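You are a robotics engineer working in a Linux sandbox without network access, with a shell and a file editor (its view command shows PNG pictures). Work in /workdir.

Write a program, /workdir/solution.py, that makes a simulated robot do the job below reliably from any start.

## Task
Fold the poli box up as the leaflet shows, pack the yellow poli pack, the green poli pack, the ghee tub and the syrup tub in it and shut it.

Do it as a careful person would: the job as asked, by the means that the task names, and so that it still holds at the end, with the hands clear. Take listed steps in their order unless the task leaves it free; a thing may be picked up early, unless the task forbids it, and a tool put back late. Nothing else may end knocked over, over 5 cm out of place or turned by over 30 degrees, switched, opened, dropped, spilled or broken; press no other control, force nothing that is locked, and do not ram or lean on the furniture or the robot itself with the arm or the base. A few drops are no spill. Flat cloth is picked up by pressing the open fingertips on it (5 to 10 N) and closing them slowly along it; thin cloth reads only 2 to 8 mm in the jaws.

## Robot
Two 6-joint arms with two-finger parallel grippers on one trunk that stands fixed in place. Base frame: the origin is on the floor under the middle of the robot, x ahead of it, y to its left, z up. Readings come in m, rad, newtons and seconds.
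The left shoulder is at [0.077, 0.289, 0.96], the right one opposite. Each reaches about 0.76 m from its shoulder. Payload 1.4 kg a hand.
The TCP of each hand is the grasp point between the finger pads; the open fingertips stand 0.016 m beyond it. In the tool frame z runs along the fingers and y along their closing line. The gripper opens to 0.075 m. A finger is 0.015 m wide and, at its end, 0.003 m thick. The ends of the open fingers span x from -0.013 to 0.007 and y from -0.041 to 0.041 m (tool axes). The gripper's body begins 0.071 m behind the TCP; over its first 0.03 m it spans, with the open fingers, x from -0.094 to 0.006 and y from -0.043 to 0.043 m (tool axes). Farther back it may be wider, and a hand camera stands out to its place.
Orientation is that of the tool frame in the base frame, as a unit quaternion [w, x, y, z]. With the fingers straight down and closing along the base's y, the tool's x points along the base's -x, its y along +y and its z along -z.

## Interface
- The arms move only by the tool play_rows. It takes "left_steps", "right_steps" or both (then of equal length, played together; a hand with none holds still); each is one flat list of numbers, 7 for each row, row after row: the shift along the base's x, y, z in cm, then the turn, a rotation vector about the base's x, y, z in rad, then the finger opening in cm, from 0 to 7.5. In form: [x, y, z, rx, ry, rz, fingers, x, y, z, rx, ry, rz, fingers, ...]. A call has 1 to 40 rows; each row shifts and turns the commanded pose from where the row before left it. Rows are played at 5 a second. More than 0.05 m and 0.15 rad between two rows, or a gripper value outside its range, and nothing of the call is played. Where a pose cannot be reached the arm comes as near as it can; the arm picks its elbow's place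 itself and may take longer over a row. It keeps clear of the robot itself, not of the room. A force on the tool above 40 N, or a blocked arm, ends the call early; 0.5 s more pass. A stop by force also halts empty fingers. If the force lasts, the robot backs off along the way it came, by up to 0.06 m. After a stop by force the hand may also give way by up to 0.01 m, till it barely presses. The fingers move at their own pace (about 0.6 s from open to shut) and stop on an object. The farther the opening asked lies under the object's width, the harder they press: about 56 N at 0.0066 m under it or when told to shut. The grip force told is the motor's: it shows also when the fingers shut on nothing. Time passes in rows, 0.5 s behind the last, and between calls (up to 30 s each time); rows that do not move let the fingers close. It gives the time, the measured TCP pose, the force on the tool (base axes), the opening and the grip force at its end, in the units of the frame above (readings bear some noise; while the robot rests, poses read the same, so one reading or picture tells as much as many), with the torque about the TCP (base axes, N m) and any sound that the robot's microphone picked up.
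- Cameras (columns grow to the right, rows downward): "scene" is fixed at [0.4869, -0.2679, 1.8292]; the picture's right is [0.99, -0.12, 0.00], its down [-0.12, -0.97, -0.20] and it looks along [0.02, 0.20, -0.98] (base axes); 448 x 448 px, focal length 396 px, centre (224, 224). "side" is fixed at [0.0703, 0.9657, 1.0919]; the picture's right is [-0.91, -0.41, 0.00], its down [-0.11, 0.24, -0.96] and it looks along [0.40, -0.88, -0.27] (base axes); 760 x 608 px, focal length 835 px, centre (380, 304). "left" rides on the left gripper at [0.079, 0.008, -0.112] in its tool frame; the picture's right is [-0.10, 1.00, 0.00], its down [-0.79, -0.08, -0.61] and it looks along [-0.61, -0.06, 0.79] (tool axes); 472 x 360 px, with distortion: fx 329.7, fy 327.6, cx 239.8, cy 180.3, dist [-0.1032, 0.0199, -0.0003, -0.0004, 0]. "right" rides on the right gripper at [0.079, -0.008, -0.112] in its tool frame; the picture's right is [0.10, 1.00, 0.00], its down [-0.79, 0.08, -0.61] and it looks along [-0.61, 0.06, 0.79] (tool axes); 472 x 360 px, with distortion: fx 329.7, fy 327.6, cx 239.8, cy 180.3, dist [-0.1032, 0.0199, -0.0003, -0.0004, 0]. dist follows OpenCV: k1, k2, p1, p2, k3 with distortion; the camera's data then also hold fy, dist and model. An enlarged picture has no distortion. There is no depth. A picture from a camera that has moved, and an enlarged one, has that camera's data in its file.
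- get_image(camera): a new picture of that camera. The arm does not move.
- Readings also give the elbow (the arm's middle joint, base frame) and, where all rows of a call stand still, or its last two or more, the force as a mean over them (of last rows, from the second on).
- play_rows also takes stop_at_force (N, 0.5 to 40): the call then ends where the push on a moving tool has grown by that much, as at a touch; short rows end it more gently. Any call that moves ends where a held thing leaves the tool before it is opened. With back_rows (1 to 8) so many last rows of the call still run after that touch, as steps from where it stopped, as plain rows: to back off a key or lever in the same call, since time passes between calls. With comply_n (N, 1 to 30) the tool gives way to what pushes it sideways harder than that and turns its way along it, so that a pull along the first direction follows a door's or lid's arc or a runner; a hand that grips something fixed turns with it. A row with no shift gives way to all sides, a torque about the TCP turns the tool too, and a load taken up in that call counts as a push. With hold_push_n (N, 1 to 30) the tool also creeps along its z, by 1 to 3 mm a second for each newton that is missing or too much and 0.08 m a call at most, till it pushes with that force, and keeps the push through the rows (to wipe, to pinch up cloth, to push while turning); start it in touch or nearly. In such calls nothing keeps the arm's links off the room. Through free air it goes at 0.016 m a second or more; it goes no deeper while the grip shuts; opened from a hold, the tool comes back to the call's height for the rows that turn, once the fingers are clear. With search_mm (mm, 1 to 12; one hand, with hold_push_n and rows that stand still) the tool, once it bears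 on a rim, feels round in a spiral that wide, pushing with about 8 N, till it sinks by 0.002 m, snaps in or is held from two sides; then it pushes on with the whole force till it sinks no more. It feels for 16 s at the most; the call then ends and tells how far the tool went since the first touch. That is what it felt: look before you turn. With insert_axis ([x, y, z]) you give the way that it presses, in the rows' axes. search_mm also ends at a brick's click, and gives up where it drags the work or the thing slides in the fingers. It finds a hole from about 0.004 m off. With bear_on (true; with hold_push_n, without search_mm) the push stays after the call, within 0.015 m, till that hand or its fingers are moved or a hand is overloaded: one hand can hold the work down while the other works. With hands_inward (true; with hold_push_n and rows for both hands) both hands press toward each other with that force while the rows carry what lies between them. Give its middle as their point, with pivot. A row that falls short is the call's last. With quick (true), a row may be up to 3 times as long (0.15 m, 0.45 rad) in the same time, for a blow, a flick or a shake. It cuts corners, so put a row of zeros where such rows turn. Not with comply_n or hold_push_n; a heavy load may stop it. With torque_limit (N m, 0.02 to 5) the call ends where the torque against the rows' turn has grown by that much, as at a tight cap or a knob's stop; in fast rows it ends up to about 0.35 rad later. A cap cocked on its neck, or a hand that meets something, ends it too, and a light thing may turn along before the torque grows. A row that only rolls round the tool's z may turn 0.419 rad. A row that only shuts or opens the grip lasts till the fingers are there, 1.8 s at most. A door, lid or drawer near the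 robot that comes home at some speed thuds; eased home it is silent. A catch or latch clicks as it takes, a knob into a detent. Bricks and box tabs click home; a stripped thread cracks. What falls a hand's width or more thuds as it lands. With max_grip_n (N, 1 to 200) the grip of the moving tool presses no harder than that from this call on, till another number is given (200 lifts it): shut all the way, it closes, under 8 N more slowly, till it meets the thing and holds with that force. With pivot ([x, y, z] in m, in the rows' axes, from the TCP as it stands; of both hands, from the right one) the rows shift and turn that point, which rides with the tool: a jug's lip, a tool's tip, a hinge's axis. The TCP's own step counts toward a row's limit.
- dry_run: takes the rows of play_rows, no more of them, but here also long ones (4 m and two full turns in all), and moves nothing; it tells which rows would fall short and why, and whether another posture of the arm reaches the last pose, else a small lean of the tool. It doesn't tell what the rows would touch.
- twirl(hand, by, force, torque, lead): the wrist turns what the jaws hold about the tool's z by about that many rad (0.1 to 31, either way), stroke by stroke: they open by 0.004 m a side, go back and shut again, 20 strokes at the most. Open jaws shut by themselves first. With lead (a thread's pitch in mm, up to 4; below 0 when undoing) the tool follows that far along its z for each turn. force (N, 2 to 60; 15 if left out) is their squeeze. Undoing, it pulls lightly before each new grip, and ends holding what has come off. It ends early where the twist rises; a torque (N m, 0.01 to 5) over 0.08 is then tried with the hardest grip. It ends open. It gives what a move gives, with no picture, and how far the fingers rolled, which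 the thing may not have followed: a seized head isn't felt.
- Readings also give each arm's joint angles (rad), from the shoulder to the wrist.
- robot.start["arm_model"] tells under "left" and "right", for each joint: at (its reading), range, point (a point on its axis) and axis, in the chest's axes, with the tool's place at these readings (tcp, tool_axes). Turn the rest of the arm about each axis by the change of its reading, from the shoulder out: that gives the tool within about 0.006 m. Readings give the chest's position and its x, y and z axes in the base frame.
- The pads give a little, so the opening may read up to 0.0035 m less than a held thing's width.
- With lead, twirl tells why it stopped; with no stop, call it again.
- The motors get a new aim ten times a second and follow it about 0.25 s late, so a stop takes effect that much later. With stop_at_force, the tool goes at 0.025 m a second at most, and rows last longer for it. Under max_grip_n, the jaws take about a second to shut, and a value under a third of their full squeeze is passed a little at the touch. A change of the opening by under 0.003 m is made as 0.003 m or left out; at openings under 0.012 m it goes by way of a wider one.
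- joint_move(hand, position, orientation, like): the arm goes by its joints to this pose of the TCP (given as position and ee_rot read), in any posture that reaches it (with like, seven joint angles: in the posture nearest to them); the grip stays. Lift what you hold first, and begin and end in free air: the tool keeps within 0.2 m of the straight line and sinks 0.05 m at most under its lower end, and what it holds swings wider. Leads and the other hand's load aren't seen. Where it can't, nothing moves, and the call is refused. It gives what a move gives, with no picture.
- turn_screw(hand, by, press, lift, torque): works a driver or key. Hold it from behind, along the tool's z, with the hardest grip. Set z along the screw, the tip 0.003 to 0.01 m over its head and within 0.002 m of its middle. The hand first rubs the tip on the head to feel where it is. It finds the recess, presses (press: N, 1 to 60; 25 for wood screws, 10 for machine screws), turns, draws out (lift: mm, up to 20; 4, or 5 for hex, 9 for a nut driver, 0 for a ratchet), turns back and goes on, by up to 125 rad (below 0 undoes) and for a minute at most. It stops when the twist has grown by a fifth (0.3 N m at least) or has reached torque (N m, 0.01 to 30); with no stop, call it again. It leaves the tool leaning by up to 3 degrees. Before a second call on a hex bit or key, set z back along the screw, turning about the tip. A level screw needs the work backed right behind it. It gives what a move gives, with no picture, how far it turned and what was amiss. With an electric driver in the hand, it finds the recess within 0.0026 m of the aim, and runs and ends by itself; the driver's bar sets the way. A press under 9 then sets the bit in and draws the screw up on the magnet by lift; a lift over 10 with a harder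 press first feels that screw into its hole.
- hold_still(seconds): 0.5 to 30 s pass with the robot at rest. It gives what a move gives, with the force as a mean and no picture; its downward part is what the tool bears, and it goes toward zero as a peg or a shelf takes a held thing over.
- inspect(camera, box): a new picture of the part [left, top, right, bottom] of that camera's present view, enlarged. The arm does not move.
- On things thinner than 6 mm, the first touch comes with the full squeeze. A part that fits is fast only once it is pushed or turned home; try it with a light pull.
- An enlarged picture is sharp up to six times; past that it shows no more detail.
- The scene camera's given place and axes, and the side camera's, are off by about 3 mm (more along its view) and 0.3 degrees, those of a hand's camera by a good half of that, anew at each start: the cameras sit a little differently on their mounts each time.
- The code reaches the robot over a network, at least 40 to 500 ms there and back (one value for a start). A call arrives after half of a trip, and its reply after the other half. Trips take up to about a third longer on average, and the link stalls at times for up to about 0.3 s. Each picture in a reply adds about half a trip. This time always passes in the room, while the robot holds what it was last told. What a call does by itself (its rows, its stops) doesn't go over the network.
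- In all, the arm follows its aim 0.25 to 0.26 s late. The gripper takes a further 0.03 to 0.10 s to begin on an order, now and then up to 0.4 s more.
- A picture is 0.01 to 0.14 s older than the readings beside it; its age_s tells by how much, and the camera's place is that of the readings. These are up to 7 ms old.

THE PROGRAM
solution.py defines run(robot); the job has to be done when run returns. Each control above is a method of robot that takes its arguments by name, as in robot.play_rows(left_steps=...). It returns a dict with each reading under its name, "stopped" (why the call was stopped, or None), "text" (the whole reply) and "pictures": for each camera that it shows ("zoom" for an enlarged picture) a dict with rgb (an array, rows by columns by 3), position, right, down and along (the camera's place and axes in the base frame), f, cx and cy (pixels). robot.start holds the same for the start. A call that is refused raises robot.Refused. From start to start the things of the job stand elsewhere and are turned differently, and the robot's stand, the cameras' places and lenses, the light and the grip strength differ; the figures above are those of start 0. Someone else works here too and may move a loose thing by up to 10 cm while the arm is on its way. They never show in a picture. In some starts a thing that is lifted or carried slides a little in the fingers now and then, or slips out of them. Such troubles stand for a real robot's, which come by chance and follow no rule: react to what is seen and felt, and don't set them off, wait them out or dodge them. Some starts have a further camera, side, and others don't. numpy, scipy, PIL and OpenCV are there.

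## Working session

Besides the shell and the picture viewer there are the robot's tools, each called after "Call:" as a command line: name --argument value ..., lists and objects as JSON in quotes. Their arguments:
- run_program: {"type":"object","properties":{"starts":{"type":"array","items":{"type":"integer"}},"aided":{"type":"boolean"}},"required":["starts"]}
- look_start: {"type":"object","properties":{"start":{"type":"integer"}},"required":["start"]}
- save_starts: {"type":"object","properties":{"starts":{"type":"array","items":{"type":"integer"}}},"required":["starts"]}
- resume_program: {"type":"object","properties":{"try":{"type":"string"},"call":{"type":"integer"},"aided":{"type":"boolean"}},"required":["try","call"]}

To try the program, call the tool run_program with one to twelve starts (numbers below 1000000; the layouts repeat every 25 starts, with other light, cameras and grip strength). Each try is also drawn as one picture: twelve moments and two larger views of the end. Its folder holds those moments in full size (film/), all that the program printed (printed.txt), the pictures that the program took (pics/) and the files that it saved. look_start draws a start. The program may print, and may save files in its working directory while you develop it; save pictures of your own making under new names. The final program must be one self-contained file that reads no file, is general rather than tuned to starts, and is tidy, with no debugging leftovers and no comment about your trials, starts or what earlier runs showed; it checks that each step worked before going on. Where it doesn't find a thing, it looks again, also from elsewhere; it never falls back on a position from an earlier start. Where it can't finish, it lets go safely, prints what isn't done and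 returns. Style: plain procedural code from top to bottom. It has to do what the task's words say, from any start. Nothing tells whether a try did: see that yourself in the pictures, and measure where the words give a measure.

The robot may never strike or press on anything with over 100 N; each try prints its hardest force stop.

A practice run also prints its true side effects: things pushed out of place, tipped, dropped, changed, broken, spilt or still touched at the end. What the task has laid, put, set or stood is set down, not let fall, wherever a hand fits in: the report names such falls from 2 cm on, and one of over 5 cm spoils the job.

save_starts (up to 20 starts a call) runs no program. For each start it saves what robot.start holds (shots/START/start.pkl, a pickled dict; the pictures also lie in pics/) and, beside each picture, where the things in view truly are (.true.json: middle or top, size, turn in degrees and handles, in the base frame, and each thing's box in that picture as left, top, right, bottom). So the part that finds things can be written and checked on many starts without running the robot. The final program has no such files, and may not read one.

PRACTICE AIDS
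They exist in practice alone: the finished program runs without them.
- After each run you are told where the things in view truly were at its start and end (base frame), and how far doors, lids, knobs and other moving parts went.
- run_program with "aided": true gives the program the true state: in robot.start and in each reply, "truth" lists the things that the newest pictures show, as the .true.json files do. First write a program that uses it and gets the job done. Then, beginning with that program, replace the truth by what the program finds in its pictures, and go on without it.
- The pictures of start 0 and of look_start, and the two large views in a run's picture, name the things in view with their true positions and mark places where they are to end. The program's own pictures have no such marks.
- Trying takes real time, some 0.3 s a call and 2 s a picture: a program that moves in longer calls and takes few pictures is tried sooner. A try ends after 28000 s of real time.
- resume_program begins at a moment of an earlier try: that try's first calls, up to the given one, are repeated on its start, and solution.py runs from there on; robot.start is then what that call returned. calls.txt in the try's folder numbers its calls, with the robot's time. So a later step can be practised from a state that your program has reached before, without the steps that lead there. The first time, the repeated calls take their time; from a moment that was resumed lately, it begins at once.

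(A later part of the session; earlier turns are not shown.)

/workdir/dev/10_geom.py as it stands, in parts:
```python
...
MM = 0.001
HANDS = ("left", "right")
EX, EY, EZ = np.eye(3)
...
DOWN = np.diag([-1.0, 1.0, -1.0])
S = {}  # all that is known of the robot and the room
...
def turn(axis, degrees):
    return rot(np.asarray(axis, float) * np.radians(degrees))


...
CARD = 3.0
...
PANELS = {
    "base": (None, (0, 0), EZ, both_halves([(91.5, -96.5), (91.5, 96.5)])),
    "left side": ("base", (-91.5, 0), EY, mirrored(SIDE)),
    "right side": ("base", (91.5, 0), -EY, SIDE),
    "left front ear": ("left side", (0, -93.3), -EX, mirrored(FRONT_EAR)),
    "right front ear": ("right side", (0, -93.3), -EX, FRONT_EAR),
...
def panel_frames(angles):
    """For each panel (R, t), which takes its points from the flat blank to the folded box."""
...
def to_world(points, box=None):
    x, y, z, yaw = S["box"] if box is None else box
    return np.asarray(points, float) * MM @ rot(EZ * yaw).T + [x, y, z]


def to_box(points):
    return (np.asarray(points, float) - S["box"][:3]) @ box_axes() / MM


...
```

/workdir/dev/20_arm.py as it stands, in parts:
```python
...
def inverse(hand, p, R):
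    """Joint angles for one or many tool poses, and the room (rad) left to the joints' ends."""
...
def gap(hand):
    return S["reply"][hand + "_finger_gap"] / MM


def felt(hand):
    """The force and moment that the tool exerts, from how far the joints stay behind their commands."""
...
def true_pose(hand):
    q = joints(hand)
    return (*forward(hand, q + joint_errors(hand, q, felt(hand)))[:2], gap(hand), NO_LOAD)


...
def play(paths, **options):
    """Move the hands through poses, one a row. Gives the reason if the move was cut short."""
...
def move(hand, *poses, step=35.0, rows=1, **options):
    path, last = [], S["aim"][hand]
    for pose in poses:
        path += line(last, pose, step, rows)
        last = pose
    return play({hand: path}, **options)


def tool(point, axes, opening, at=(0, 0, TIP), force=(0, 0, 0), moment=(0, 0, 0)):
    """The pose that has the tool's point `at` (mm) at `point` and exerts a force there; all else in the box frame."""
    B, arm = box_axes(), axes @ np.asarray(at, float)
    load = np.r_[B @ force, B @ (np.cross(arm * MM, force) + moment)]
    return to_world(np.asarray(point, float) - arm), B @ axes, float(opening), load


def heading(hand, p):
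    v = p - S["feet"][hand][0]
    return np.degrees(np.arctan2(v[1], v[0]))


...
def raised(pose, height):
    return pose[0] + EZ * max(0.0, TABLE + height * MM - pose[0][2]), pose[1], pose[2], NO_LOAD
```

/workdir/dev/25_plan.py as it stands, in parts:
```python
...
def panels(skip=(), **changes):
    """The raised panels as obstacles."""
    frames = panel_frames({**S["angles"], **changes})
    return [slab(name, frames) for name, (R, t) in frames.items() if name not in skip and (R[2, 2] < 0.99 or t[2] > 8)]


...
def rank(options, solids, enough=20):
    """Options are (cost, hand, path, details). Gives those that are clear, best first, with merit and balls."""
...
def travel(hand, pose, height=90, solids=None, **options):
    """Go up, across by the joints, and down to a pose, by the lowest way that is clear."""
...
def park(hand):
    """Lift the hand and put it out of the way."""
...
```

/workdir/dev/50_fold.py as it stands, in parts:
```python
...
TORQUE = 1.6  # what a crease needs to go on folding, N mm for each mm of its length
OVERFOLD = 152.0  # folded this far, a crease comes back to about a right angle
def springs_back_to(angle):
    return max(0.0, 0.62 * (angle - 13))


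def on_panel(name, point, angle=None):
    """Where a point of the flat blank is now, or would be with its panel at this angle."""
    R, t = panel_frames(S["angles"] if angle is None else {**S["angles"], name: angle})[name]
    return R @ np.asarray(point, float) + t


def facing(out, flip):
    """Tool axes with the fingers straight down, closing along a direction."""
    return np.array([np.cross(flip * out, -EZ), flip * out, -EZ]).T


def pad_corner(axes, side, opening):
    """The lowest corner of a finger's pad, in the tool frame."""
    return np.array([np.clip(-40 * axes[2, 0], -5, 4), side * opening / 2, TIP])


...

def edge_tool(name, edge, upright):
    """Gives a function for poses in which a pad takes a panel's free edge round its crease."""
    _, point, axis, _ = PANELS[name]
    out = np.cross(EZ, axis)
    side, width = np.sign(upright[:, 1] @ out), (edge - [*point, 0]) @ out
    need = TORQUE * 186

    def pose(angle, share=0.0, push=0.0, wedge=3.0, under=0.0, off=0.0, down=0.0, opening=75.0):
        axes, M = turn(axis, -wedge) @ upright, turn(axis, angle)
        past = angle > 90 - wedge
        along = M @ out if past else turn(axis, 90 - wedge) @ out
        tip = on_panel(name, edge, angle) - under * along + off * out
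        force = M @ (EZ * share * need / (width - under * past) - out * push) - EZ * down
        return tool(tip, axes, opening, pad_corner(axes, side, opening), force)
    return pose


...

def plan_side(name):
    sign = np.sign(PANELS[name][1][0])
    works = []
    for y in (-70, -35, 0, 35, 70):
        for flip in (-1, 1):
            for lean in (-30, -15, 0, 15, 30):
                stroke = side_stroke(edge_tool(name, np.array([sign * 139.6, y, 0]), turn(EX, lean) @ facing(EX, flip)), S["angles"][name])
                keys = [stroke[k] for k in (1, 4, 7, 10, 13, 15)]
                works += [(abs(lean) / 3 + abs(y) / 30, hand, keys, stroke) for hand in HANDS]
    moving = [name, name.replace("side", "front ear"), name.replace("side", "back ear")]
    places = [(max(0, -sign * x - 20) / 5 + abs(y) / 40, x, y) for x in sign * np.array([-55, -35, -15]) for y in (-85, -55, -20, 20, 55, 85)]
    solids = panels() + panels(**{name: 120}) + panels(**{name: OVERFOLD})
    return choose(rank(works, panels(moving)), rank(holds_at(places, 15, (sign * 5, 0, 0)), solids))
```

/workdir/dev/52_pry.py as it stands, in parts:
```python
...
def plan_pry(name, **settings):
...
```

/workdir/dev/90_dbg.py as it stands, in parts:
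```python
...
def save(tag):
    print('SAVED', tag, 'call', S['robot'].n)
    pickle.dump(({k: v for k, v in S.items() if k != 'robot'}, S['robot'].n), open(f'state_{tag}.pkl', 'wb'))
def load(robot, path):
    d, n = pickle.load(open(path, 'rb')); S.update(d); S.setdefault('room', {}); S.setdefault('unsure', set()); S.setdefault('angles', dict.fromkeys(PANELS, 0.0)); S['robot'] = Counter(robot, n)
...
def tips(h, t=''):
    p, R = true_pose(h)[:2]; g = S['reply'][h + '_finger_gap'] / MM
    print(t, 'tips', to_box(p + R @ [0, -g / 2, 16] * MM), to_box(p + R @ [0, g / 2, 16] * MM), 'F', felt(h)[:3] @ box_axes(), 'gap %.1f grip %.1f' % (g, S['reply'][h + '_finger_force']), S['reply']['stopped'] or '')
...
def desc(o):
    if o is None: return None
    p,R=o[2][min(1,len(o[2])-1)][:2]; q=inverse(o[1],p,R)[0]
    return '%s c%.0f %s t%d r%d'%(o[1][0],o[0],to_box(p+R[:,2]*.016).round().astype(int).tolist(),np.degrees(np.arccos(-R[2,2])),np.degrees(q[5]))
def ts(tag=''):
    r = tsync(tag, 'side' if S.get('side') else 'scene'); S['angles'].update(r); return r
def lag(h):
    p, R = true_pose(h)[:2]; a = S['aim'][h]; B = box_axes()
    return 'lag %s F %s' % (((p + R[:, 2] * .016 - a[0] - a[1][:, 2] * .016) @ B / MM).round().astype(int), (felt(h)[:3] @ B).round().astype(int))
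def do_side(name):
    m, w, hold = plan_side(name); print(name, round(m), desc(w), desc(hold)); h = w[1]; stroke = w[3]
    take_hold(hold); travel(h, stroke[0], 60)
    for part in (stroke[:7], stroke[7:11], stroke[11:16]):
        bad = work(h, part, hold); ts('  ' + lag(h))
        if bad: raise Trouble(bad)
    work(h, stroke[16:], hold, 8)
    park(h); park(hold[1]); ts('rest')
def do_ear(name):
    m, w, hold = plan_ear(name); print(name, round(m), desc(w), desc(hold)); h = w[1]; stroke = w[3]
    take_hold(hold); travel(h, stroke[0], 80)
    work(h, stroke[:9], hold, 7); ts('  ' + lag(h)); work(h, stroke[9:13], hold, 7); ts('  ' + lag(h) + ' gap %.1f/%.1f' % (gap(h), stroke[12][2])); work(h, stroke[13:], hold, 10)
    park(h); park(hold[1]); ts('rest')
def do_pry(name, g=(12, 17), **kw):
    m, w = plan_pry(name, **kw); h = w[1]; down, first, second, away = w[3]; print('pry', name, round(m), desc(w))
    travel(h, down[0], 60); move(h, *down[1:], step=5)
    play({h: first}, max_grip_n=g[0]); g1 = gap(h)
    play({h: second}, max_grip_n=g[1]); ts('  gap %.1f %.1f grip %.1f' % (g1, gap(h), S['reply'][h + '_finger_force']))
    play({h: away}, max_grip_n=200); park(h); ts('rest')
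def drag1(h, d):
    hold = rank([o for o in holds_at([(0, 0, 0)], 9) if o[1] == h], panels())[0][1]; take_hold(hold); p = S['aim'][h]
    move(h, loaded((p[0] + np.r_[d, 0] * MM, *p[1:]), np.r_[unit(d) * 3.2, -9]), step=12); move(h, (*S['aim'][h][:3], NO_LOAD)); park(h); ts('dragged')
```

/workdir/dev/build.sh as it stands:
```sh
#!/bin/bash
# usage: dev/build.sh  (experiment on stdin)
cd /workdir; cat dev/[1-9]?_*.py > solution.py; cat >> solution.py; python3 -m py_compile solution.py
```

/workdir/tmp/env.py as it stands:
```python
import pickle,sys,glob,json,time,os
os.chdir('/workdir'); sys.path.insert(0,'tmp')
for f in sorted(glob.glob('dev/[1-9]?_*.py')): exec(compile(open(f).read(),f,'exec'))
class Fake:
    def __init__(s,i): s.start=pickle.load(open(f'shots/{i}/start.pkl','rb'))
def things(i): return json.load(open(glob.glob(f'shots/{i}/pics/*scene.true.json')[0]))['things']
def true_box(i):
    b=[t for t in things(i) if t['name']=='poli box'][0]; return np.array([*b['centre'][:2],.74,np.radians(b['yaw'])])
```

```bash
cd /workdir; cat >> dev/52_pry.py <<'E'


def ratchet_poses(name, y, upright, most, press=17.0, assist=2.0):
    """One fingertip bears on the base, while the other finger takes the side farther round; most limits the tool's tilt."""
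    _, point, axis, _ = PANELS[name]
    out, rest = np.cross(EZ, axis), S["angles"][name]
    side = np.sign(upright[:, 1] @ out)
    edge = np.array([139.6 * out[0], y, 0])
    start = on_panel(name, edge, rest)
    under = min(start[2] - 1, 21.0)
    inside = min(np.sqrt(69.0 ** 2 + under ** 2 - (start[2] - CARD) ** 2) - (start @ out - 91.5), 46.0)
    pivot = np.array([point[0], y, CARD]) - out * inside

    def shape(angle):
        tilt = 0.0
        for _ in range(4):
            past = angle > 90 + tilt
            span = on_panel(name, edge - out * under * past, angle) - pivot - EZ * 3 * np.sin(np.radians(max(tilt, 0)))
            opening = np.sqrt(span @ span - (under * (not past)) ** 2)
            tilt = np.degrees(np.arctan2(span[2], span @ out) - np.arctan2(under * (not past), opening))
        return tilt, opening, span, past

    def pose(angle, share=1.0, off=-1.0, up=0.0, load=1.0):
        tilt, opening, span, past = shape(angle)
        axes = turn(axis, tilt) @ upright
        share *= np.clip((angle - rest) / (rest / 0.62 + 13 - rest), 0, 1)
        outer = turn(axis, angle) @ (EZ * share * TORQUE * 186 / (48 - under * past) - out * np.interp(angle - tilt, (20, 60), (6, 0)) * (off < 0))
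        net = -(EZ * press + out * assist * (off < 0)) * load
        return tool(pivot + EZ * (up + 3 * np.sin(np.radians(max(tilt, 0)))), axes, min(opening + off, 75), pad_corner(axes, -side, min(opening + max(off, 0), 75)),
                    net, np.cross(span * MM, outer))

    angles = np.arange(rest, OVERFOLD + 1, 1.0)
    top = max([rest] + [a for a in angles if all(shape(b)[0] <= most for b in np.linspace(rest, a, 4))])
    down = [pose(rest, off=6, up=max(12, under + 6), load=0), pose(rest, off=6, load=0), pose(rest, off=6)]
    lift = [pose(a) for a in np.linspace(rest, top, 14)]
    back = springs_back_to(top)
    away = [pose(a, 0.5) for a in np.linspace(top, back + 6, 5)[1:]] + [pose(back, 0, off=10, load=0), pose(back, 0, off=10, up=under + 6, load=0)]
    return down, lift, away, top


def plan_ratchet(name):
    works = []
    for y in (-50, 0, 50):
        for flip in (-1, 1):
            for lean in (-30, -15, 0, 15, 30):
                for most in (45, 36, 27):
                    down, lift, away, top = strokes = ratchet_poses(name, y, turn(EX, lean) @ facing(EX, flip), most)
                    keys = [down[0], down[2], lift[5], lift[9], lift[-1], away[-1]]
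                    works += [(abs(lean) / 2 + abs(y) / 30 + (OVERFOLD - top) / 2, hand, keys, strokes) for hand in HANDS]
    ranked = rank(works, panels((name, name.replace("side", "front ear"), name.replace("side", "back ear"))))
    return ranked[0][:2] if ranked else (0, None)
E
cat >> dev/90_dbg.py <<'E'
def do_ratchet(name):
    m, w = plan_ratchet(name); h = w[1]; down, lift, away, top = w[3]; print('ratchet', name, round(m), desc(w), 'top %.0f' % top, 'open %.0f' % lift[-1][2])
    travel(h, down[0], 70); move(h, *down[1:], step=6)
    play({h: lift[:7]}); tips(h, '  half'); ts('  ')
    play({h: lift[7:]}); tips(h, '  top'); ts('  ' + lag(h))
    move(h, *away, step=10); park(h); ts('rest')
E
cat > /tmp/e.py <<'E'
def run(robot):
    load(robot,'/workdir/runs/033_start7/state_cal.pkl'); S['unsure']=set(HANDS)
    for h in HANDS: park(h)
    ts(); drag1('right',[15,60]); save('drag')
    for n in ('right side','left side'):
        do_pry(n)
        for k in range(4):
            if S['angles'][n]>76: break
            do_ratchet(n)
        save(n[0])
E
dev/build.sh < /tmp/e.py; cat > tmp/t2.py <<'E'
exec(open('/workdir/tmp/env.py').read())
load(None,'/workdir/runs/033_start7/state_cal.pkl')
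S['box']+=[.015,.06,0,0]
for n in ('right side','left side'):
    m,w=plan_pry(n); print(m,desc(w)); S['angles'][n]=10
    for k in range(4):
        t=time.time(); m,w=plan_ratchet(n); print('  ',m,desc(w),w[3][3],w[3][1][-1][2],time.time()-t); S['angles'][n]=springs_back_to(w[3][3])
        if S['angles'][n]>80: break
E
python3 tmp/t2.py
```

```text
12.80888813704764 r c0 [111, 0, 1] t2 r-62
   -30.043874083350726 r c46 [107, -55, 3] t15 r-62 78.0 52.81307939519644 31.09803557395935
   -11.685887488226602 r c28 [100, -5, 9] t16 r-55 111.3 37.2081591044293 26.8379065990448
   8.265759977589303 r c7 [92, -5, 15] t21 r-52 152.946 14.77051075805616 21.71662712097168
-6.141312644997978 r c10 [-111, -65, 3] t15 r-43
   -57.07943814486812 r c60 [-108, -54, 4] t30 r-35 65.0 57.25330498866895 32.610952377319336
   -20.37231457718176 r c24 [-102, -50, 4] t1 r-51 108.24000000000001 38.31510278939924 29.11966586112976
   12.5244 r c7 [-93, 4, 15] t21 r-55 152.0488 14.513458043957856 20.699172735214233
```

```bash
cd /workdir; python3 - <<'E'
s=open('dev/52_pry.py').read()
a=s.index('def ratchet_poses')
s=s[:a]+'''def ratchet_steps(rest, most, press=17.0, assist=2.0):
    """One fingertip bears on the base, while the other finger takes a side farther round; most limits the tool's tilt.

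    A step is the tool's tilt, the inner pad's corner, the opening, the force and the moment; x is outward from the crease.
    """
    def face(angle, radius):
        return turn(-EY, angle) @ [radius, 0, -CARD / 2] + EZ * CARD / 2

    start = face(rest, 48.1)
    under = min(start[2] - 1, 21.0)
    pivot = np.array([-min(np.sqrt(69.0 ** 2 + under ** 2 - (start[2] - CARD) ** 2) - start[0], 46.0), 0, CARD])

    def step(angle, share=1.0, off=-1.0, up=0.0, load=1.0):
        tilt = 0.0
        for _ in range(4):
            past = angle > 90 + tilt
            corner = pivot + EZ * 3 * np.sin(np.radians(max(tilt, 0)))
            span = face(angle, 48.1 - under * past) - corner
            opening = np.sqrt(span @ span - (under * (not past)) ** 2)
            tilt = np.degrees(np.arctan2(span[2], span[0]) - np.arctan2(under * (not past), opening))
        share *= np.clip((angle - rest) / (rest / 0.62 + 13 - rest), 0, 1)
        outer = turn(-EY, angle) @ [-np.interp(angle - tilt, (20, 60), (6, 0)) * (off < 0), 0, share * TORQUE * 186 / (48 - under * past)]
        return tilt, corner + EZ * up, min(opening + off, 75), -np.array([assist * (off < 0), 0, press]) * load, np.cross(span * MM, outer)

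    top = rest
    while top < OVERFOLD and step(top + 1)[0] <= most:
        top += 1
    back = springs_back_to(top)
    down = [step(rest, off=6, up=max(12, under + 6), load=0), step(rest, off=6, load=0), step(rest, off=6)]
    away = [step(a, 0.5) for a in np.linspace(top, back + 6, 5)[1:]] + [step(back, 0, 10, load=0), step(back, 0, 10, under + 6, 0)]
    return down, [step(a) for a in np.linspace(rest, top, 14)], away, top


def straddling(name, y, upright, steps):
    """The poses for steps across a side's crease."""
    M = np.diag([1, 1, 1]) if PANELS[name][1][0] > 0 else np.diag([-1, -1, 1])
    side, poses = -np.sign(upright[0, 1] * M[0, 0]), []
    for tilt, corner, opening, force, moment in steps:
        axes = turn(PANELS[name][2], tilt) @ upright
        poses.append(tool([PANELS[name][1][0], y, 0] + M @ corner, axes, opening, pad_corner(axes, side, opening), M @ force, M @ moment))
    return poses


def plan_ratchet(name):
    works = []
    for most in (45, 36, 27):
        down, lift, away, top = ratchet_steps(S["angles"][name], most)
        for y in (-50, 0, 50):
            for flip in (-1, 1):
                for lean in (-30, -15, 0, 15, 30):
                    place = name, y, turn(EX, lean) @ facing(EX, flip)
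                    keys = straddling(*place, [down[0], down[2], lift[5], lift[9], lift[-1], away[-1]])
                    works += [(abs(lean) / 2 + abs(y) / 30 + (OVERFOLD - top) / 2, hand, keys, (place, down, lift, away, top)) for hand in HANDS]
    ranked = rank(works, panels((name, name.replace("side", "front ear"), name.replace("side", "back ear"))))
    if not ranked:
        return 0, None
    merit, (cost, hand, keys, (place, down, lift, away, top)) = ranked[0][:2]
    return merit, (cost, hand, keys, (*(straddling(*place, steps) for steps in (down, lift, away)), top))
'''
open('dev/52_pry.py','w').write(s)
s=open('dev/50_fold.py').read()
s=s.replace('''    R, t = panel_frames(S["angles"] if angle is None else {**S["angles"], name: angle})[name]
    return R @ np.asarray(point, float) + t
''','''    point = np.asarray(point, float)
    while name != "base":
        parent, hinge, axis, _ = PANELS[name]
        hinge = np.array([*hinge, CARD / 2])
        point = turn(axis, S["angles"][name] if angle is None else angle) @ (point - hinge) + hinge
        name, angle = parent, None
    return point
''')
open('dev/50_fold.py','w').write(s)
E
sed -i 's/\[.015,.06,0,0\]/[.025,.03,0,0]/' tmp/t2.py; sed -i 's/\[15,60\]/[25,30]/' /tmp/e.py; python3 tmp/t2.py; dev/build.sh < /tmp/e.py
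```

```text
10.044025466026119 r c0 [111, 0, 1] t2 r-66
   -29.293727841880212 r c44 [107, -5, 3] t15 r-60 78 52.81307939519643 0.12161517143249512
   -12.035935925223534 r c28 [100, -5, 9] t16 r-58 111.3 37.20815910442931 0.10983133316040039
   3.700364008234178 r c7 [92, -5, 15] t21 r-56 152.946 14.77051075805617 0.11003899574279785
2.801957919913581 l c1 [-111, 30, 1] t2 r-21
   -45.86127875601243 r c53 [-107, -55, 3] t15 r-48 65 57.253304988668944 0.11576485633850098
   -19.764740530055164 r c24 [-102, -50, 4] t1 r-57 108.24000000000001 38.31510278939923 0.12630915641784668
   -4.35093719977551 r c11 [-93, -50, 14] t15 r102 134.0488 23.244928554933082 0.12777376174926758
   20.025127999999995 r c-0 [-83, 0, 17] t20 r-59 152.050256 21.501158885451456 0.12346386909484863
```

Call:
resume_program --try "033_start7" --call 31 --aided true

```text
start 7: the program ran to its end; ended at 386 s after 99 calls; force stops 0; side effects: none; picture: runs/044_start7/film.png
truly, at the start (base frame, m): poli box middle [0.359, -0.152, 0.741], turned 3.0 degrees; poli pack middle [0.31, -0.517, 0.757], turned 92.0 degrees; poli box inside top [0.359, -0.15, 0.743], turned 3.0 degrees; poli pack middle [0.39, -0.514, 0.757], turned 92.0 degrees; ghee tub middle [0.476, -0.556, 0.759], turned 92.0 degrees; syrup tub middle [0.473, -0.466, 0.759], turned 92.0 degrees; poli box left back ear middle [0.237, -0.038, 0.741], turned to 0.0 degrees (shut 90.0, open 0.0); poli box back wall middle [0.352, -0.031, 0.741], turned to -0.0 degrees (shut 90.0, open 0.0); poli box left lid wing middle [0.24, 0.081, 0.741], turned to 0.0 degrees (shut 90.0, open 0.0); poli box lid middle [0.346, 0.084, 0.741], turned to 0.0 degrees (shut 90.0, open 0.0); poli box left side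 middle [0.244, -0.158, 0.741], turned to 0.0 degrees (shut 90.0, open 0.0); poli box right back ear middle [0.468, -0.025, 0.741], turned to 0.0 degrees (shut 90.0, open 0.0); poli box right lid wing middle [0.451, 0.093, 0.741], turned to 0.0 degrees (shut 90.0, open 0.0); poli box lid flap middle [0.34, 0.195, 0.741], turned to 0.0 degrees (shut 90.0, open 0.0); poli box right side middle [0.475, -0.145, 0.741], turned to 0.0 degrees (shut 90.0, open 0.0); poli box left front ear middle [0.251, -0.281, 0.741], turned to -0.0 degrees (shut 90.0, open 0.0)
truly, at the end (base frame, m): poli box middle [0.376, -0.14, 0.741], turned 4.0 degrees; poli pack middle [0.31, -0.517, 0.757], turned 92.0 degrees; poli box inside top [0.376, -0.138, 0.743], turned 4.0 degrees; poli pack middle [0.39, -0.514, 0.757], turned 92.0 degrees; ghee tub middle [0.476, -0.556, 0.759], turned 92.0 degrees; syrup tub middle [0.473, -0.466, 0.759], turned 92.0 degrees; poli box inner wall middle [0.389, -0.314, 0.742], turned to -0.0 degrees (shut 90.0, open 0.0); order tray middle [0.395, -0.514, 0.746], turned 92.0 degrees; poli box wall top middle [0.387, -0.287, 0.742], turned to -0.0 degrees (shut 90.0, open 0.0); poli box left front ear middle [0.27, -0.27, 0.742], turned to 0.2 degrees (shut 90.0, open 0.0); poli box front wall middle [0.385, -0.26, 0.742], turned to 0.1 degrees (shut 90.0, open 0.0); poli box lid flap middle [0.351, 0.207, 0.741], turned to 0.0 degrees (shut 90.0, open 0.0); poli box right front ear middle [0.5, -0.253, 0.744], turned to 0.1 degrees (shut 90.0, open 0.0); red napkin middle [0.593, 0.379, 0.755], its own corners [[0.56, 0.349, 0.741], [0.503, 0.409, 0.747], [0.562, 0.44, 0.743], [0.685, 0.283, 0.741]], 33% lying open; poli box left side middle [0.261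, -0.148, 0.742], turned to 0.1 degrees (shut 90.0, open 0.0); poli box lid middle [0.359, 0.096, 0.741], turned to 0.0 degrees (shut 90.0, open 0.0)
truly, parts that move: poli box left back ear turns from 90 (shut) to 0 (open) degrees: 0 at the start, 0 to 0.6 on the way, 0.6 at the end; poli box back wall turns from 90 (shut) to 0 (open) degrees: -0 at the start, -0 to 0.1 on the way, -0 at the end; poli box left lid wing turns from 90 (shut) to 0 (open) degrees: 0 at the start, 0 to 0 on the way, 0 at the end; poli box lid turns from 90 (shut) to 0 (open) degrees: 0 at the start, 0 to 0 on the way, 0 at the end; poli box left side turns from 90 (shut) to 0 (open) degrees: 0 at the start, 0 to 8.5 on the way, 0.1 at the end; poli box right back ear turns from 90 (shut) to 0 (open) degrees: 0 at the start, 0 to 0.1 on the way, 0 at the end; poli box right lid wing turns from 90 (shut) to 0 (open) degrees: 0 at the start, 0 to 0.1 on the way, 0.1 at the end; poli box lid flap turns from 90 (shut) to 0 (open) degrees: 0 at the start, 0 to 0 on the way, 0 at the end
] #56 RS=7 
rest #59  
ratchet right side -31 r c47 [108, -5, 3] t15 r-62 top 74 open 54
  half tips [132.   -2.8  29.4] [72.  -2.5  7.7] F [ -0.3   0.3 -17.9] gap 63.8 grip 0.0 
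   #63 RS=7 
  top tips [108.9  -4.2  48.1] [69.6 -4.   8.8] F [ -2.6  -0.8 -18.5] gap 55.6 grip 0.1 
  lag [2 1 3] F [ -3  -1 -18] #65 RS=7 
rest #68  
ratchet right side -31 r c47 [108, -5, 3] t15 r-62 top 74 open 54
  half tips [134.   -2.5  29.9] [73.4 -2.   7.9] F [ -2.   -0.1 -17.9] gap 64.5 grip 0.0 
   #72 RS=7 ('moved', [2.0, 0.0, 0.0], 'tilt', 0)
  top tips [106.4  -4.1  47. ] [68.5 -3.9  8.6] F [ -0.2   1.  -18.1] gap 53.9 grip 0.1 
  lag [1 1 3] F [  0   1 -18] #74 RS=7 
rest #77  
ratchet right side -31 r c47 [108, -5, 3] t15 r-62 top 74 open 54
  half tips [133.7  -4.   29.4] [73.  -3.5  7.7] F [ -3.3  -0.5 -17.7] gap 64.5 grip 0.0 
   #81 RS=7 
  top tips [109.1  -4.7  48.3] [70.4 -4.2  9.2] F [ -1.2   1.  -18.7] gap 55.0 grip 0.0 
  lag [2 0 4] F [ -1   1 -19] #83 RS=7 
rest #86  
SAVED r call 86
pry left side -5 r c17 [-111, -64, 4] t30 r-41
  gap 62.5 46.5 grip 0.0 #91 RS=7 ('moved', [-2.0, 0.0, 0.0], 'tilt', 0)
rest #94  
ratchet left side -59 r c66 [-108, -54, 4] t30 r-41 top 54 open 60
  half tips [-72.5 -57.1  10.3] [-135.7  -57.5   29.8] F [ -4.   -3.3 -16.7] gap 66.1 grip 0.1 
   #98 RS=7 
  top tips [-71.9 -56.7  11.9] [-118.9  -56.7   48.5] F [ -5.6  -3.4 -16.1] gap 59.5 grip 0.0 
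  lag [-3 -2  6] F [ -6  -3 -16] #100 RS=7 
rest #103  
ratchet left side -59 r c66 [-108, -54, 4] t30 r-41 top 54 open 60
  half tips [-72.6 -57.9  10.2] [-135.4  -58.4   29.4] F [ -1.5  -0.6 -17.6] gap 65.7 grip 0.1 
   #107 RS=7 
  top tips [-72.2 -57.4  12. ] [-120.4  -57.6   49.6] F [ -4.2  -2.4 -16.6] gap 61.2 grip 0.1 
  lag [-3 -3  7] F [ -4  -2 -17] #109 RS=7 
rest #112  
ratchet left side -59 r c66 [-108, -54, 4] t30 r-41 top 54 open 60
  half tips [-71.2 -58.   10.1] [-134.6  -58.8   28.9] F [ -0.3   0.4 -17.9] gap 66.1 grip 0.1 
   #116 RS=7 
  top tips [-71.5 -57.5  11.6] [-118.7  -57.7   47.9] F [ -3.8  -1.6 -16.7] gap 59.5 grip 0.1 
  lag [-1 -3  5] F [ -4  -2 -17] #118 RS=7 
rest #121  
ratchet left side -59 r c66 [-108, -54, 4] t30 r-41 top 54 open 60
  half tips [-72.  -58.6  10.1] [-135.4  -59.1   29. ] F [  0.3   1.1 -18.1] gap 66.1 grip 0.1 
   #125 RS=7 
  top tips [-71.6 -58.3  11.6] [-119.5  -58.6   48.7] F [ -3.2  -1.1 -16.8] gap 60.6 grip 0.0 
  lag [-2 -4  6] F [ -3  -1 -17] #127 RS=7 
rest #130  ('moved', [0.0, -2.0, 0.0], 'tilt', 0)
SAVED l call 130
```

```bash
cd /workdir; head -12 runs/044_start7/printed.txt; head -8 runs/033_start7/printed.txt; cat > /tmp/e.py <<'E'
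def run(robot):
    load(robot,'/workdir/runs/033_start7/state_cal.pkl'); S['unsure']=set(HANDS)
    for h in HANDS: park(h)
    h='right'
    for at in ((0,0),(-100,-60),(100,0)):
      ahead = turn(EZ, heading(h, to_world([*at, 0])) - np.degrees(S["box"][3])); first=True
      for lean,tilt in (((0,0),(15,0),(30,0),(-15,0),(-30,0),(0,30),(0,-30)) if at==(0,0) else ((0,0),)):
        axes = ahead @ turn(EX,lean) @ turn(EY,-tilt) @ turn(EZ,90) @ DOWN
        P=lambda z,f: tool((*at,z),axes,0,force=(0,0,-f))
        if inverse(h,*P(3,0)[:2])[1]<0.03: print('no',lean,tilt); continue
        travel(h,P(25,0)) if first else move(h,P(25,0)); first=False
        out=[]
        for f in (5,16):
            move(h,P(4,f),step=5); p,R=true_pose(h)[:2]; out.append(round(to_box(p+R[:,2]*.016)[2],1)); out.append(round(felt(h)[2]))
        print(at,'x-down %.2f y-down %.2f'%(-axes[2,0],-axes[2,1]),out); move(h,P(25,0))
    park(h)
E
dev/build.sh < /tmp/e.py
```

```text
 #36  
dragged #42  ('moved', [14.0, 15.0, 1.0], 'tilt', 0)
SAVED drag call 42
pry right side 14 r c0 [111, 0, 1] t2 r-67
  gap 60.1 34.7 grip 0.0 #47 RS=7 ('moved', [2.0, 0.0, 0.0], 'tilt', 0)
rest #50  
ratchet right side -31 r c47 [108, -5, 3] t15 r-62 top 74 open 54
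  half tips [132.5  -2.5  29.9] [72.6 -2.2  7.5] F [  3.1   2.1 -17.8] gap 63.9 grip 0.0 
   #54 RS=7 
  top tips [109.5  -4.7  48.4] [70.5 -4.6  8.7] F [ -0.1   1.1 -18.3] gap 55.6 grip 0.0 
  lag [1 1 3] F [  0   1 -18] #56 RS=7 
rest #59  
tight travel left -13.065896223333084
short: ["left hand out of reach, approached as far as the arm can: row 20 (row 20: the arm would meet the robot's body; short by 0.01 m and 0.0 rad)"]
tight travel left -3.540611770698523
left [0.9 2.8 2.9 2.7 2.1 2.5 4.7]
resync left [ 0.  -0.7 -0.5  0.4  0.4  0.4]
right [0.4 2.7 3.3 3.1 1.8 3.4 4.8 2.2 1.4 2.3 1.8 3.6 2.1]
[ 361.3 -148.6  737.3    3.9] 0.6922767
left [-0.7 -0.7 -0.4  0.3  1.2 -1.8  0.   0.1  0.2  0.6  0.7  0. ] [-1.3 -1.5  1.2]
```

Call:
resume_program --try "033_start7" --call 31

```text
start 7: the program ran to its end; ended at 214 s after 41 calls; force stops 0; side effects: none; picture: runs/045_start7/film.png
truly, at the start (base frame, m): poli box middle [0.359, -0.152, 0.741], turned 3.0 degrees; poli pack middle [0.31, -0.517, 0.757], turned 92.0 degrees; poli box inside top [0.359, -0.15, 0.743], turned 3.0 degrees; poli pack middle [0.39, -0.514, 0.757], turned 92.0 degrees; ghee tub middle [0.476, -0.556, 0.759], turned 92.0 degrees; syrup tub middle [0.473, -0.466, 0.759], turned 92.0 degrees; poli box left back ear middle [0.237, -0.038, 0.741], turned to 0.0 degrees (shut 90.0, open 0.0); poli box back wall middle [0.352, -0.031, 0.741], turned to -0.0 degrees (shut 90.0, open 0.0); poli box left lid wing middle [0.24, 0.081, 0.741], turned to 0.0 degrees (shut 90.0, open 0.0); poli box lid middle [0.346, 0.084, 0.741], turned to 0.0 degrees (shut 90.0, open 0.0); poli box left side middle [0.244, -0.158, 0.741], turned to 0.0 degrees (shut 90.0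, open 0.0); poli box right back ear middle [0.468, -0.025, 0.741], turned to 0.0 degrees (shut 90.0, open 0.0); poli box right lid wing middle [0.451, 0.093, 0.741], turned to 0.0 degrees (shut 90.0, open 0.0); poli box lid flap middle [0.34, 0.195, 0.741], turned to 0.0 degrees (shut 90.0, open 0.0); poli box right side middle [0.475, -0.145, 0.741], turned to 0.0 degrees (shut 90.0, open 0.0); poli box left front ear middle [0.251, -0.281, 0.741], turned to -0.0 degrees (shut 90.0, open 0.0)
truly, at the end (base frame, m): poli box middle [0.362, -0.152, 0.742], turned 3.0 degrees; poli pack middle [0.31, -0.517, 0.757], turned 92.0 degrees; poli box inside top [0.362, -0.15, 0.743], turned 3.0 degrees; poli pack middle [0.39, -0.514, 0.757], turned 92.0 degrees; ghee tub middle [0.476, -0.556, 0.759], turned 92.0 degrees; syrup tub middle [0.473, -0.466, 0.759], turned 92.0 degrees; poli box inner wall middle [0.371, -0.327, 0.742], turned to -0.0 degrees (shut 90.0, open 0.0); poli box wall top middle [0.37, -0.3, 0.742], turned to -0.0 degrees (shut 90.0, open 0.0); order tray middle [0.395, -0.514, 0.746], turned 92.0 degrees; poli box front wall middle [0.368, -0.273, 0.742], turned to 0.0 degrees (shut 90.0, open 0.0); poli box left front ear middle [0.253, -0.28, 0.742], turned to 0.1 degrees (shut 90.0, open 0.0); poli box lid flap middle [0.344, 0.195, 0.741], turned to 0.0 degrees (shut 90.0, open 0.0); poli box right front ear middle [0.484, -0.268, 0.742], turned to 0.0 degrees (shut 90.0, open 0.0); red napkin middle [0.593, 0.379, 0.755], its own corners [[0.56, 0.349, 0.741], [0.503, 0.409, 0.747], [0.562, 0.44, 0.743], [0.685, 0.283, 0.741]], 33% lying open; poli box left side middle [0.246, -0.158, 0.741], turned to -0.0 degrees (shut 90.0, open 0.0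); poli box right side middle [0.477, -0.146, 0.742], turned to 0.0 degrees (shut 90.0, open 0.0)
truly, parts that move: poli box left back ear turns from 90 (shut) to 0 (open) degrees: 0 at the start, 0 to 0 on the way, 0 at the end; poli box back wall turns from 90 (shut) to 0 (open) degrees: -0 at the start, -0 to -0 on the way, 0 at the end; poli box left lid wing turns from 90 (shut) to 0 (open) degrees: 0 at the start, 0 to 0 on the way, 0 at the end; poli box lid turns from 90 (shut) to 0 (open) degrees: 0 at the start, 0 to 0 on the way, 0 at the end; poli box left side turns from 90 (shut) to 0 (open) degrees: 0 at the start, 0 to 0 on the way, -0 at the end; poli box right back ear turns from 90 (shut) to 0 (open) degrees: 0 at the start, 0 to 0.1 on the way, 0.1 at the end; poli box right lid wing turns from 90 (shut) to 0 (open) degrees: 0 at the start, 0 to 0 on the way, 0 at the end; poli box lid flap turns from 90 (shut) to 0 (open) degrees: 0 at the start, 0 to 0 on the way, 0 at the end
(0, 0) x-down -0.00 y-down -0.00 [np.float64(4.8), -7, np.float64(4.8), -17]
(0, 0) x-down 0.26 y-down -0.00 [np.float64(6.3), -8, np.float64(6.6), -19]
(0, 0) x-down 0.50 y-down -0.00 [np.float64(8.1), -9, np.float64(7.9), -19]
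(0, 0) x-down -0.26 y-down 0.00 [np.float64(6.4), -8, np.float64(6.9), -19]
(0, 0) x-down -0.50 y-down 0.00 [np.float64(7.9), -8, np.float64(9.2), -19]
(0, 0) x-down 0.00 y-down 0.50 [np.float64(6.4), -15, np.float64(5.2), -23]
(0, 0) x-down -0.00 y-down -0.50 [np.float64(6.1), -6, np.float64(6.6), -17]
(-100, -60) x-down -0.00 y-down -0.00 [np.float64(5.1), -9, np.float64(5.2), -19]
(100, 0) x-down -0.00 y-down -0.00 [np.float64(5.3), -6, np.float64(5.3), -17]
```

```bash
cd /workdir
sed -i 's/np.clip(-40 \* axes\[2, 0\], -5, 4)/np.clip(-60 * axes[2, 0], -6.3, 6.3)/' dev/50_fold.py
python3 - <<'E'
s=open('/workdir/dev/52_pry.py').read()
a=s.index('def straddling'); b=s.index('def plan_ratchet')
new='''

def side_steps(rest, most):
    """One fingertip bears on the base, while the other finger takes a side farther round; most limits the tool's tilt.

    A step is the tool's tilt, the inner pad's corner, the opening, the force and the moment; x is outward from the crease.
    """
    def face(angle, radius):
        return turn(-EY, angle) @ [radius, 0, -CARD / 2] + EZ * CARD / 2

    flat, start = rest < 3.5, face(rest, 48.1)
    under = np.clip(start[2] - 1, 0, 21)
    inside = 7.0 if flat else min(np.sqrt(68.0 ** 2 + under ** 2 - (start[2] - CARD) ** 2) - start[0], 46.0)
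    squeeze, assist, press = (12, 4.5, 20) if flat else (8, 3, 18)

    def step(angle, share=1.0, off=0.0, up=0.0, load=1.0, spread=0.0):
        tilt = 0.0
        for _ in range(4):
            past = angle > 90 + tilt
            corner = np.array([-inside, 0, CARD + 3 * np.sin(np.radians(max(tilt, 0)))])
            span = face(angle, 48.1 - under * past) + EX * off - corner
            opening = np.sqrt(span @ span - (under * (not past)) ** 2)
            tilt = np.degrees(np.arctan2(span[2], span[0]) - np.arctan2(under * (not past), opening))
        share *= np.clip((angle - rest) / (rest / 0.62 + 13 - rest), 0, 1)
        along = np.interp(angle - tilt, (15, 60), (squeeze, 0)) * (off == 0)
        outer = turn(-EY, angle) @ [-along, 0, share * TORQUE * 186 / (48 - under * past)] - EZ * spread * (under < 21)
        return tilt, corner + EZ * up, min(opening, 75), -np.array([assist * (off == 0), 0, press]) * load, np.cross(span * MM, outer)

    top = rest
    while top < (25 if flat else OVERFOLD) and step(top + 1)[0] <= most:
        top += 1
    back = springs_back_to(top)
    down = [step(rest, off=6, up=max(12, under + 6), load=0), step(rest, off=6, load=0), step(rest, off=6, spread=3 + 2 * flat)]
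    lift = [step(rest, spread=3 + 2 * flat)] * 4 + [step(rest, spread=1)] + [step(a) for a in np.linspace(rest, top, 9 if flat else 18)[1:]]
    away = [step(a, 0.5, 1) for a in np.linspace(top, back + 6, 5)[1:]] + [step(back, 0, 10, load=0), step(back, 0, 10, under + 6, 0)]
    return down, lift, away, top


'''+s[a:b]+'''def plan_side(name):
    works = []
    for most in (45, 36, 27):
        down, lift, away, top = side_steps(S["angles"][name], most)
        for y in (-50, 0, 50):
            for flip in (-1, 1):
                for lean in (-30, -15, 0, 15, 30):
                    place = name, y, turn(EX, lean) @ facing(EX, flip)
                    keys = straddling(*place, [down[0], down[2], lift[len(lift) // 2], lift[-1], away[-1]])
                    works += [(abs(lean) / 2 + abs(y) / 30 + (OVERFOLD - top) / 3, hand, keys, (place, down, lift, away, top)) for hand in HANDS]
    ranked = rank(works, panels((name, name.replace("side", "front ear"), name.replace("side", "back ear"))))
    if not ranked:
        return 0, None
    merit, (cost, hand, keys, (place, down, lift, away, top)) = ranked[0][:2]
    return merit, (cost, hand, keys, (*(straddling(*place, steps) for steps in (down, lift, away)), top))
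'''
open('/workdir/dev/52_pry.py','w').write(new)
s=open('/workdir/dev/90_dbg.py').read()
a=s.index('def do_side'); b=s.index('def do_ear'); c=s.index('def do_pry'); d=s.index('def drag1'); e=s.index('def do_ratchet')
s=s[:a]+s[b:c]+s[d:e]+'''def do_side(name):
    rest = S['angles'][name]; m, w = plan_side(name); h = w[1]; down, lift, away, top = w[3]; print(name, round(m), desc(w), 'top %.0f' % top, 'open %.0f..%.0f' % (lift[0][2], lift[-1][2]))
    travel(h, down[0], 70); move(h, *down[1:], step=6)
    grip = 14 if rest < 3.5 else 11 if rest < 25 else 200
    if grip < 200: lift = [(p, R, 0.0, f) for p, R, _, f in lift]
    play({h: lift[:4]}, max_grip_n=grip); g0 = gap(h), S['reply'][h + '_finger_force']
    play({h: lift[4:]}); ts('  %.1f %.1f' % g0 + ' -> %.1f %.1f ' % (gap(h), S['reply'][h + '_finger_force']) + lag(h))
    S['aim'][h] = (*S['aim'][h][:2], gap(h), S['aim'][h][3])
    move(h, *away, step=10, max_grip_n=200); move(h, raised(away[-1], 110)); ts('  rest')
    return h
'''
open('/workdir/dev/90_dbg.py','w').write(s)
s=open('/workdir/dev/50_fold.py').read()
s=s[:s.index('def edge_tool')].rstrip()+'\n'
open('/workdir/dev/50_fold.py','w').write(s)
E
cat > /tmp/e.py <<'E'
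def run(robot):
    load(robot,'/workdir/runs/044_start7/state_drag.pkl'); S['box'][2]+=.002; S['toff'][2]+=.002
    drag1('right',[30,10]); save('drag')
    for n in ('right side','left side'):
        for k in range(5):
            if S['angles'][n]>76: break
            h=do_side(n)
        park(h); save(n[0])
E
dev/build.sh < /tmp/e.py
```

```text
(no output)
```

Call:
resume_program --try "044_start7" --call 42 --aided true

```text
start 7: the program crashed; ended at 145 s after 6 calls; force stops 0; side effects: none; picture: runs/046_start7/film.png
truly, at the start (base frame, m): poli box middle [0.359, -0.152, 0.741], turned 3.0 degrees; poli pack middle [0.31, -0.517, 0.757], turned 92.0 degrees; poli box inside top [0.359, -0.15, 0.743], turned 3.0 degrees; poli pack middle [0.39, -0.514, 0.757], turned 92.0 degrees; ghee tub middle [0.476, -0.556, 0.759], turned 92.0 degrees; syrup tub middle [0.473, -0.466, 0.759], turned 92.0 degrees; poli box left back ear middle [0.237, -0.038, 0.741], turned to 0.0 degrees (shut 90.0, open 0.0); poli box back wall middle [0.352, -0.031, 0.741], turned to -0.0 degrees (shut 90.0, open 0.0); poli box left lid wing middle [0.24, 0.081, 0.741], turned to 0.0 degrees (shut 90.0, open 0.0); poli box lid middle [0.346, 0.084, 0.741], turned to 0.0 degrees (shut 90.0, open 0.0); poli box left side middle [0.244, -0.158, 0.741], turned to 0.0 degrees (shut 90.0, open 0.0); poli box right back ear middle [0.468, -0.025, 0.741], turned to 0.0 degrees (shut 90.0, open 0.0); poli box right lid wing middle [0.451, 0.093, 0.741], turned to 0.0 degrees (shut 90.0, open 0.0); poli box lid flap middle [0.34, 0.195, 0.741], turned to 0.0 degrees (shut 90.0, open 0.0); poli box right side middle [0.475, -0.145, 0.741], turned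 to 0.0 degrees (shut 90.0, open 0.0); poli box left front ear middle [0.251, -0.281, 0.741], turned to -0.0 degrees (shut 90.0, open 0.0)
truly, at the end (base frame, m): poli box middle [0.389, -0.133, 0.741], turned 5.0 degrees; poli pack middle [0.31, -0.517, 0.757], turned 92.0 degrees; poli box inside top [0.389, -0.132, 0.743], turned 5.0 degrees; poli pack middle [0.39, -0.514, 0.757], turned 92.0 degrees; ghee tub middle [0.476, -0.556, 0.759], turned 92.0 degrees; syrup tub middle [0.473, -0.466, 0.759], turned 92.0 degrees; order tray middle [0.395, -0.514, 0.746], turned 92.0 degrees; poli box inner wall middle [0.405, -0.308, 0.742], turned to -0.0 degrees (shut 90.0, open 0.0); poli box wall top middle [0.402, -0.281, 0.742], turned to -0.0 degrees (shut 90.0, open 0.0); poli box left front ear middle [0.285, -0.265, 0.742], turned to 0.0 degrees (shut 90.0, open 0.0); poli box front wall middle [0.4, -0.254, 0.742], turned to 0.1 degrees (shut 90.0, open 0.0); poli box lid flap middle [0.359, 0.213, 0.741], turned to 0.0 degrees (shut 90.0, open 0.0); red napkin middle [0.593, 0.379, 0.755], its own corners [[0.56, 0.349, 0.741], [0.503, 0.409, 0.747], [0.562, 0.44, 0.743], [0.685, 0.283, 0.741]], 33% lying open; poli box right front ear middle [0.515, -0.245, 0.742], turned to 0.2 degrees (shut 90.0, open 0.0); poli box left side middle [0.274, -0.143, 0.742], turned to 0.1 degrees (shut 90.0, open 0.0); poli box lid middle [0.368, 0.102, 0.742], turned to -0.0 degrees (shut 90.0, open 0.0)
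truly, parts that move: poli box left back ear turns from 90 (shut) to 0 (open) degrees: 0 at the start, 0 to 0.2 on the way, 0.2 at the end; poli box back wall turns from 90 (shut) to 0 (open) degrees: -0 at the start, -0 to -0 on the way, 0 at the end; poli box left lid wing turns from 90 (shut) to 0 (open) degrees: 0 at the start, 0 to 0 on the way, 0 at the end; poli box lid turns from 90 (shut) to 0 (open) degrees: 0 at the start, 0 to 0 on the way, -0 at the end; poli box left side turns from 90 (shut) to 0 (open) degrees: 0 at the start, 0 to 0.1 on the way, 0.1 at the end; poli box right back ear turns from 90 (shut) to 0 (open) degrees: 0 at the start, 0 to 0.1 on the way, 0.1 at the end; poli box right lid wing turns from 90 (shut) to 0 (open) degrees: 0 at the start, 0 to 0 on the way, 0 at the end; poli box lid flap turns from 90 (shut) to 0 (open) degrees: 0 at the start, 0 to 0 on the way, 0 at the end
dragged #48  ('moved', [16.0, 4.0, 1.0], 'tilt', 0)
SAVED drag call 48
Traceback (most recent call last):
  File "solution.py", line 1075, in run
    h=do_side(n)
  File "solution.py", line 1060, in do_side
    rest = S['angles'][name]; m, w = plan_side(name); h = w[1]; down, lift, away, top = w[3]; print(name, round(m), desc(w), 'top %.0f' % top, 'open %.0f..%.0f' % (lift[0][2], lift[-1][2]))
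                                                          ~^^^
TypeError: 'NoneType' object is not subscriptable
```

```bash
cd /workdir; cat > tmp/t2.py <<'E'
exec(open('/workdir/tmp/env.py').read())
load(None,'/workdir/runs/046_start7/state_drag.pkl'); print(S['box'], S['angles'])
d,l,a,t=side_steps(0.0,45)
for s in d+l+a: print(s)
for n in ('right side','left side'):
    for k in range(5):
        m,w=plan_side(n); print('  ',m,desc(w),w and w[3][3]); S['angles'][n]=springs_back_to(w[3][3])
        if S['angles'][n]>80: break
E
python3 tmp/t2.py 2>&1 | tail -40 | cut -c1-200
```

```text
[ 0.4 -0.1  0.7  0.1] {'base': 0.0, 'left side': 0.1, 'right side': 0.0, 'left front ear': 0.0, 'right front ear': 0.2, 'left back ear': 0.0, 'right back ear': 0.0, 'front wall': 0.1, 'wall top': -0.0
(np.float64(-2.8109559685406142), array([-7.,  0., 15.]), np.float64(61.173605419330976), array([-0., -0., -0.]), array([ 0., -0.,  0.]))
(np.float64(-2.8109559685406142), array([-7.,  0.,  3.]), np.float64(61.173605419330976), array([-0., -0., -0.]), array([ 0., -0.,  0.]))
(np.float64(-2.8109559685406142), array([-7.,  0.,  3.]), np.float64(61.173605419330976), array([ -0.,  -0., -20.]), array([0. , 0.3, 0. ]))
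(np.float64(-3.1164753432480956), array([-7.,  0.,  3.]), np.float64(55.18160925525822), array([ -4.5,  -0. , -20. ]), array([0. , 0.3, 0. ]))
(np.float64(-3.1164753432480956), array([-7.,  0.,  3.]), np.float64(55.18160925525822), array([ -4.5,  -0. , -20. ]), array([0. , 0.3, 0. ]))
(np.float64(-3.1164753432480956), array([-7.,  0.,  3.]), np.float64(55.18160925525822), array([ -4.5,  -0. , -20. ]), array([0. , 0.3, 0. ]))
(np.float64(-3.1164753432480956), array([-7.,  0.,  3.]), np.float64(55.18160925525822), array([ -4.5,  -0. , -20. ]), array([0. , 0.3, 0. ]))
(np.float64(-3.1164753432480956), array([-7.,  0.,  3.]), np.float64(55.18160925525822), array([ -4.5,  -0. , -20. ]), array([0. , 0.1, 0. ]))
(np.float64(-0.3905121120643506), array([-7.,  0.,  3.]), np.float64(55.111526111797154), array([ -4.5,  -0. , -20. ]), array([ 0., -0.,  0.]))
(np.float64(2.217971173096215), array([-7. ,  0. ,  3.1]), np.float64(55.018628669202236), array([ -4.5,  -0. , -20. ]), array([ 0. , -0.1,  0. ]))
(np.float64(4.810640298459634), array([-7. ,  0. ,  3.3]), np.float64(54.89526690830036), array([ -4.5,  -0. , -20. ]), array([ 0. , -0.2,  0. ]))
(np.float64(7.409381481721881), array([-7. ,  0. ,  3.4]), np.float64(54.74158630320218), array([ -4.5,  -0. , -20. ]), array([ 0. , -0.3,  0. ]))
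(np.float64(10.015938649671826), array([-7. ,  0. ,  3.5]), np.float64(54.55797696240009), array([ -4.5,  -0. , -20. ]), array([ 0. , -0.3,  0. ]))
(np.float64(12.632078369373534), array([-7. ,  0. ,  3.7]), np.float64(54.3449463046017), array([ -4.5,  -0. , -20. ]), array([ 0. , -0.3,  0. ]))
(np.float64(15.259591598926502), array([-7. ,  0. ,  3.8]), np.float64(54.10312073993923), array([ -4.5,  -0. , -20. ]), array([ 0. , -0.3,  0. ]))
(np.float64(17.90029497542662), array([-7. ,  0. ,  3.9]), np.float64(53.833247573316356), array([ -4.5,  -0. , -20. ]), array([ 0. , -0.3,  0. ]))
(np.float64(15.193679731704393), array([-7. ,  0. ,  3.8]), np.float64(55.0517586223623), array([ -0.,  -0., -20.]), array([ 0. , -0.2,  0. ]))
(np.float64(12.804349281322008), array([-7. ,  0. ,  3.7]), np.float64(55.28763679555334), array([ -0.,  -0., -20.]), array([ 0. , -0.2,  0. ]))
(np.float64(10.424672546820771), array([-7. ,  0. ,  3.5]), np.float64(55.497372769092685), array([ -0.,  -0., -20.]), array([ 0. , -0.2,  0. ]))
(np.float64(8.053255559909342), array([-7. ,  0. ,  3.4]), np.float64(55.680471800654466), array([ -0.,  -0., -20.]), array([ 0. , -0.2,  0. ]))
(np.float64(2.733317790976062), array([-7. ,  0. ,  3.1]), np.float64(64.96318588065289), array([-0., -0., -0.]), array([0., 0., 0.]))
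(np.float64(2.733317790976062), array([-7. ,  0. ,  9.1]), np.float64(64.96318588065289), array([-0., -0., -0.]), array([0., 0., 0.]))
   0 None None
Traceback (most recent call last):
  File "/workdir/tmp/t2.py", line 7, in <module>
    m,w=plan_side(n); print('  ',m,desc(w),w and w[3][3]); S['angles'][n]=springs_back_to(w[3][3])
                                                                                          ~^^^
TypeError: 'NoneType' object is not subscriptable
```

```bash
cd /workdir; cat > /tmp/e.py <<'E'
def run(robot):
    load(robot,'/workdir/runs/020_start0/state_cal.pkl')
    for h in HANDS: park(h)
    ts()
    for n in ('right side','left side'):
        for k in range(5):
            if S['angles'][n]>76: break
            h=do_side(n)
        park(h); save(n[0])
E
dev/build.sh < /tmp/e.py; cat > tmp/t2.py <<'E'
exec(open('/workdir/tmp/env.py').read())
load(None,'/workdir/runs/020_start0/state_cal.pkl')
for n in ('right side','left side'):
    for k in range(5):
        m,w=plan_side(n); print('  ',m,desc(w),w and w[3][3]); S['angles'][n]=springs_back_to(w[3][3])
        if S['angles'][n]>80: break
E
python3 tmp/t2.py 2>&1 | tail -40 | cut -c1-200
```

```text
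   -22.333333333333336 l c42 [115, 0, 1] t2 r-22 25.0
   -6.351761088610452 l c26 [108, 0, 2] t1 r-21 73.44
   5.285870473915216 l c15 [101, 0, 6] t4 r-18 108.4728
   11.122609773475075 l c9 [93, 0, 13] t14 r-13 126.19313600000001
   20.059914773333333 l c-0 [87, 0, 15] t17 r-11 152.17974432
   -24.0 l c44 [-115, -50, 1] t2 r9 25.0
   -8.01842775527712 l c28 [-108, -50, 2] t1 r8 73.44
   5.2858704739151054 l c15 [-101, 0, 6] t4 r5 108.4728
   11.122609773475075 l c9 [-93, 0, 13] t14 r0 126.19313600000001
   20.059914773333333 l c-0 [-87, 0, 15] t17 r-2 152.17974432
```

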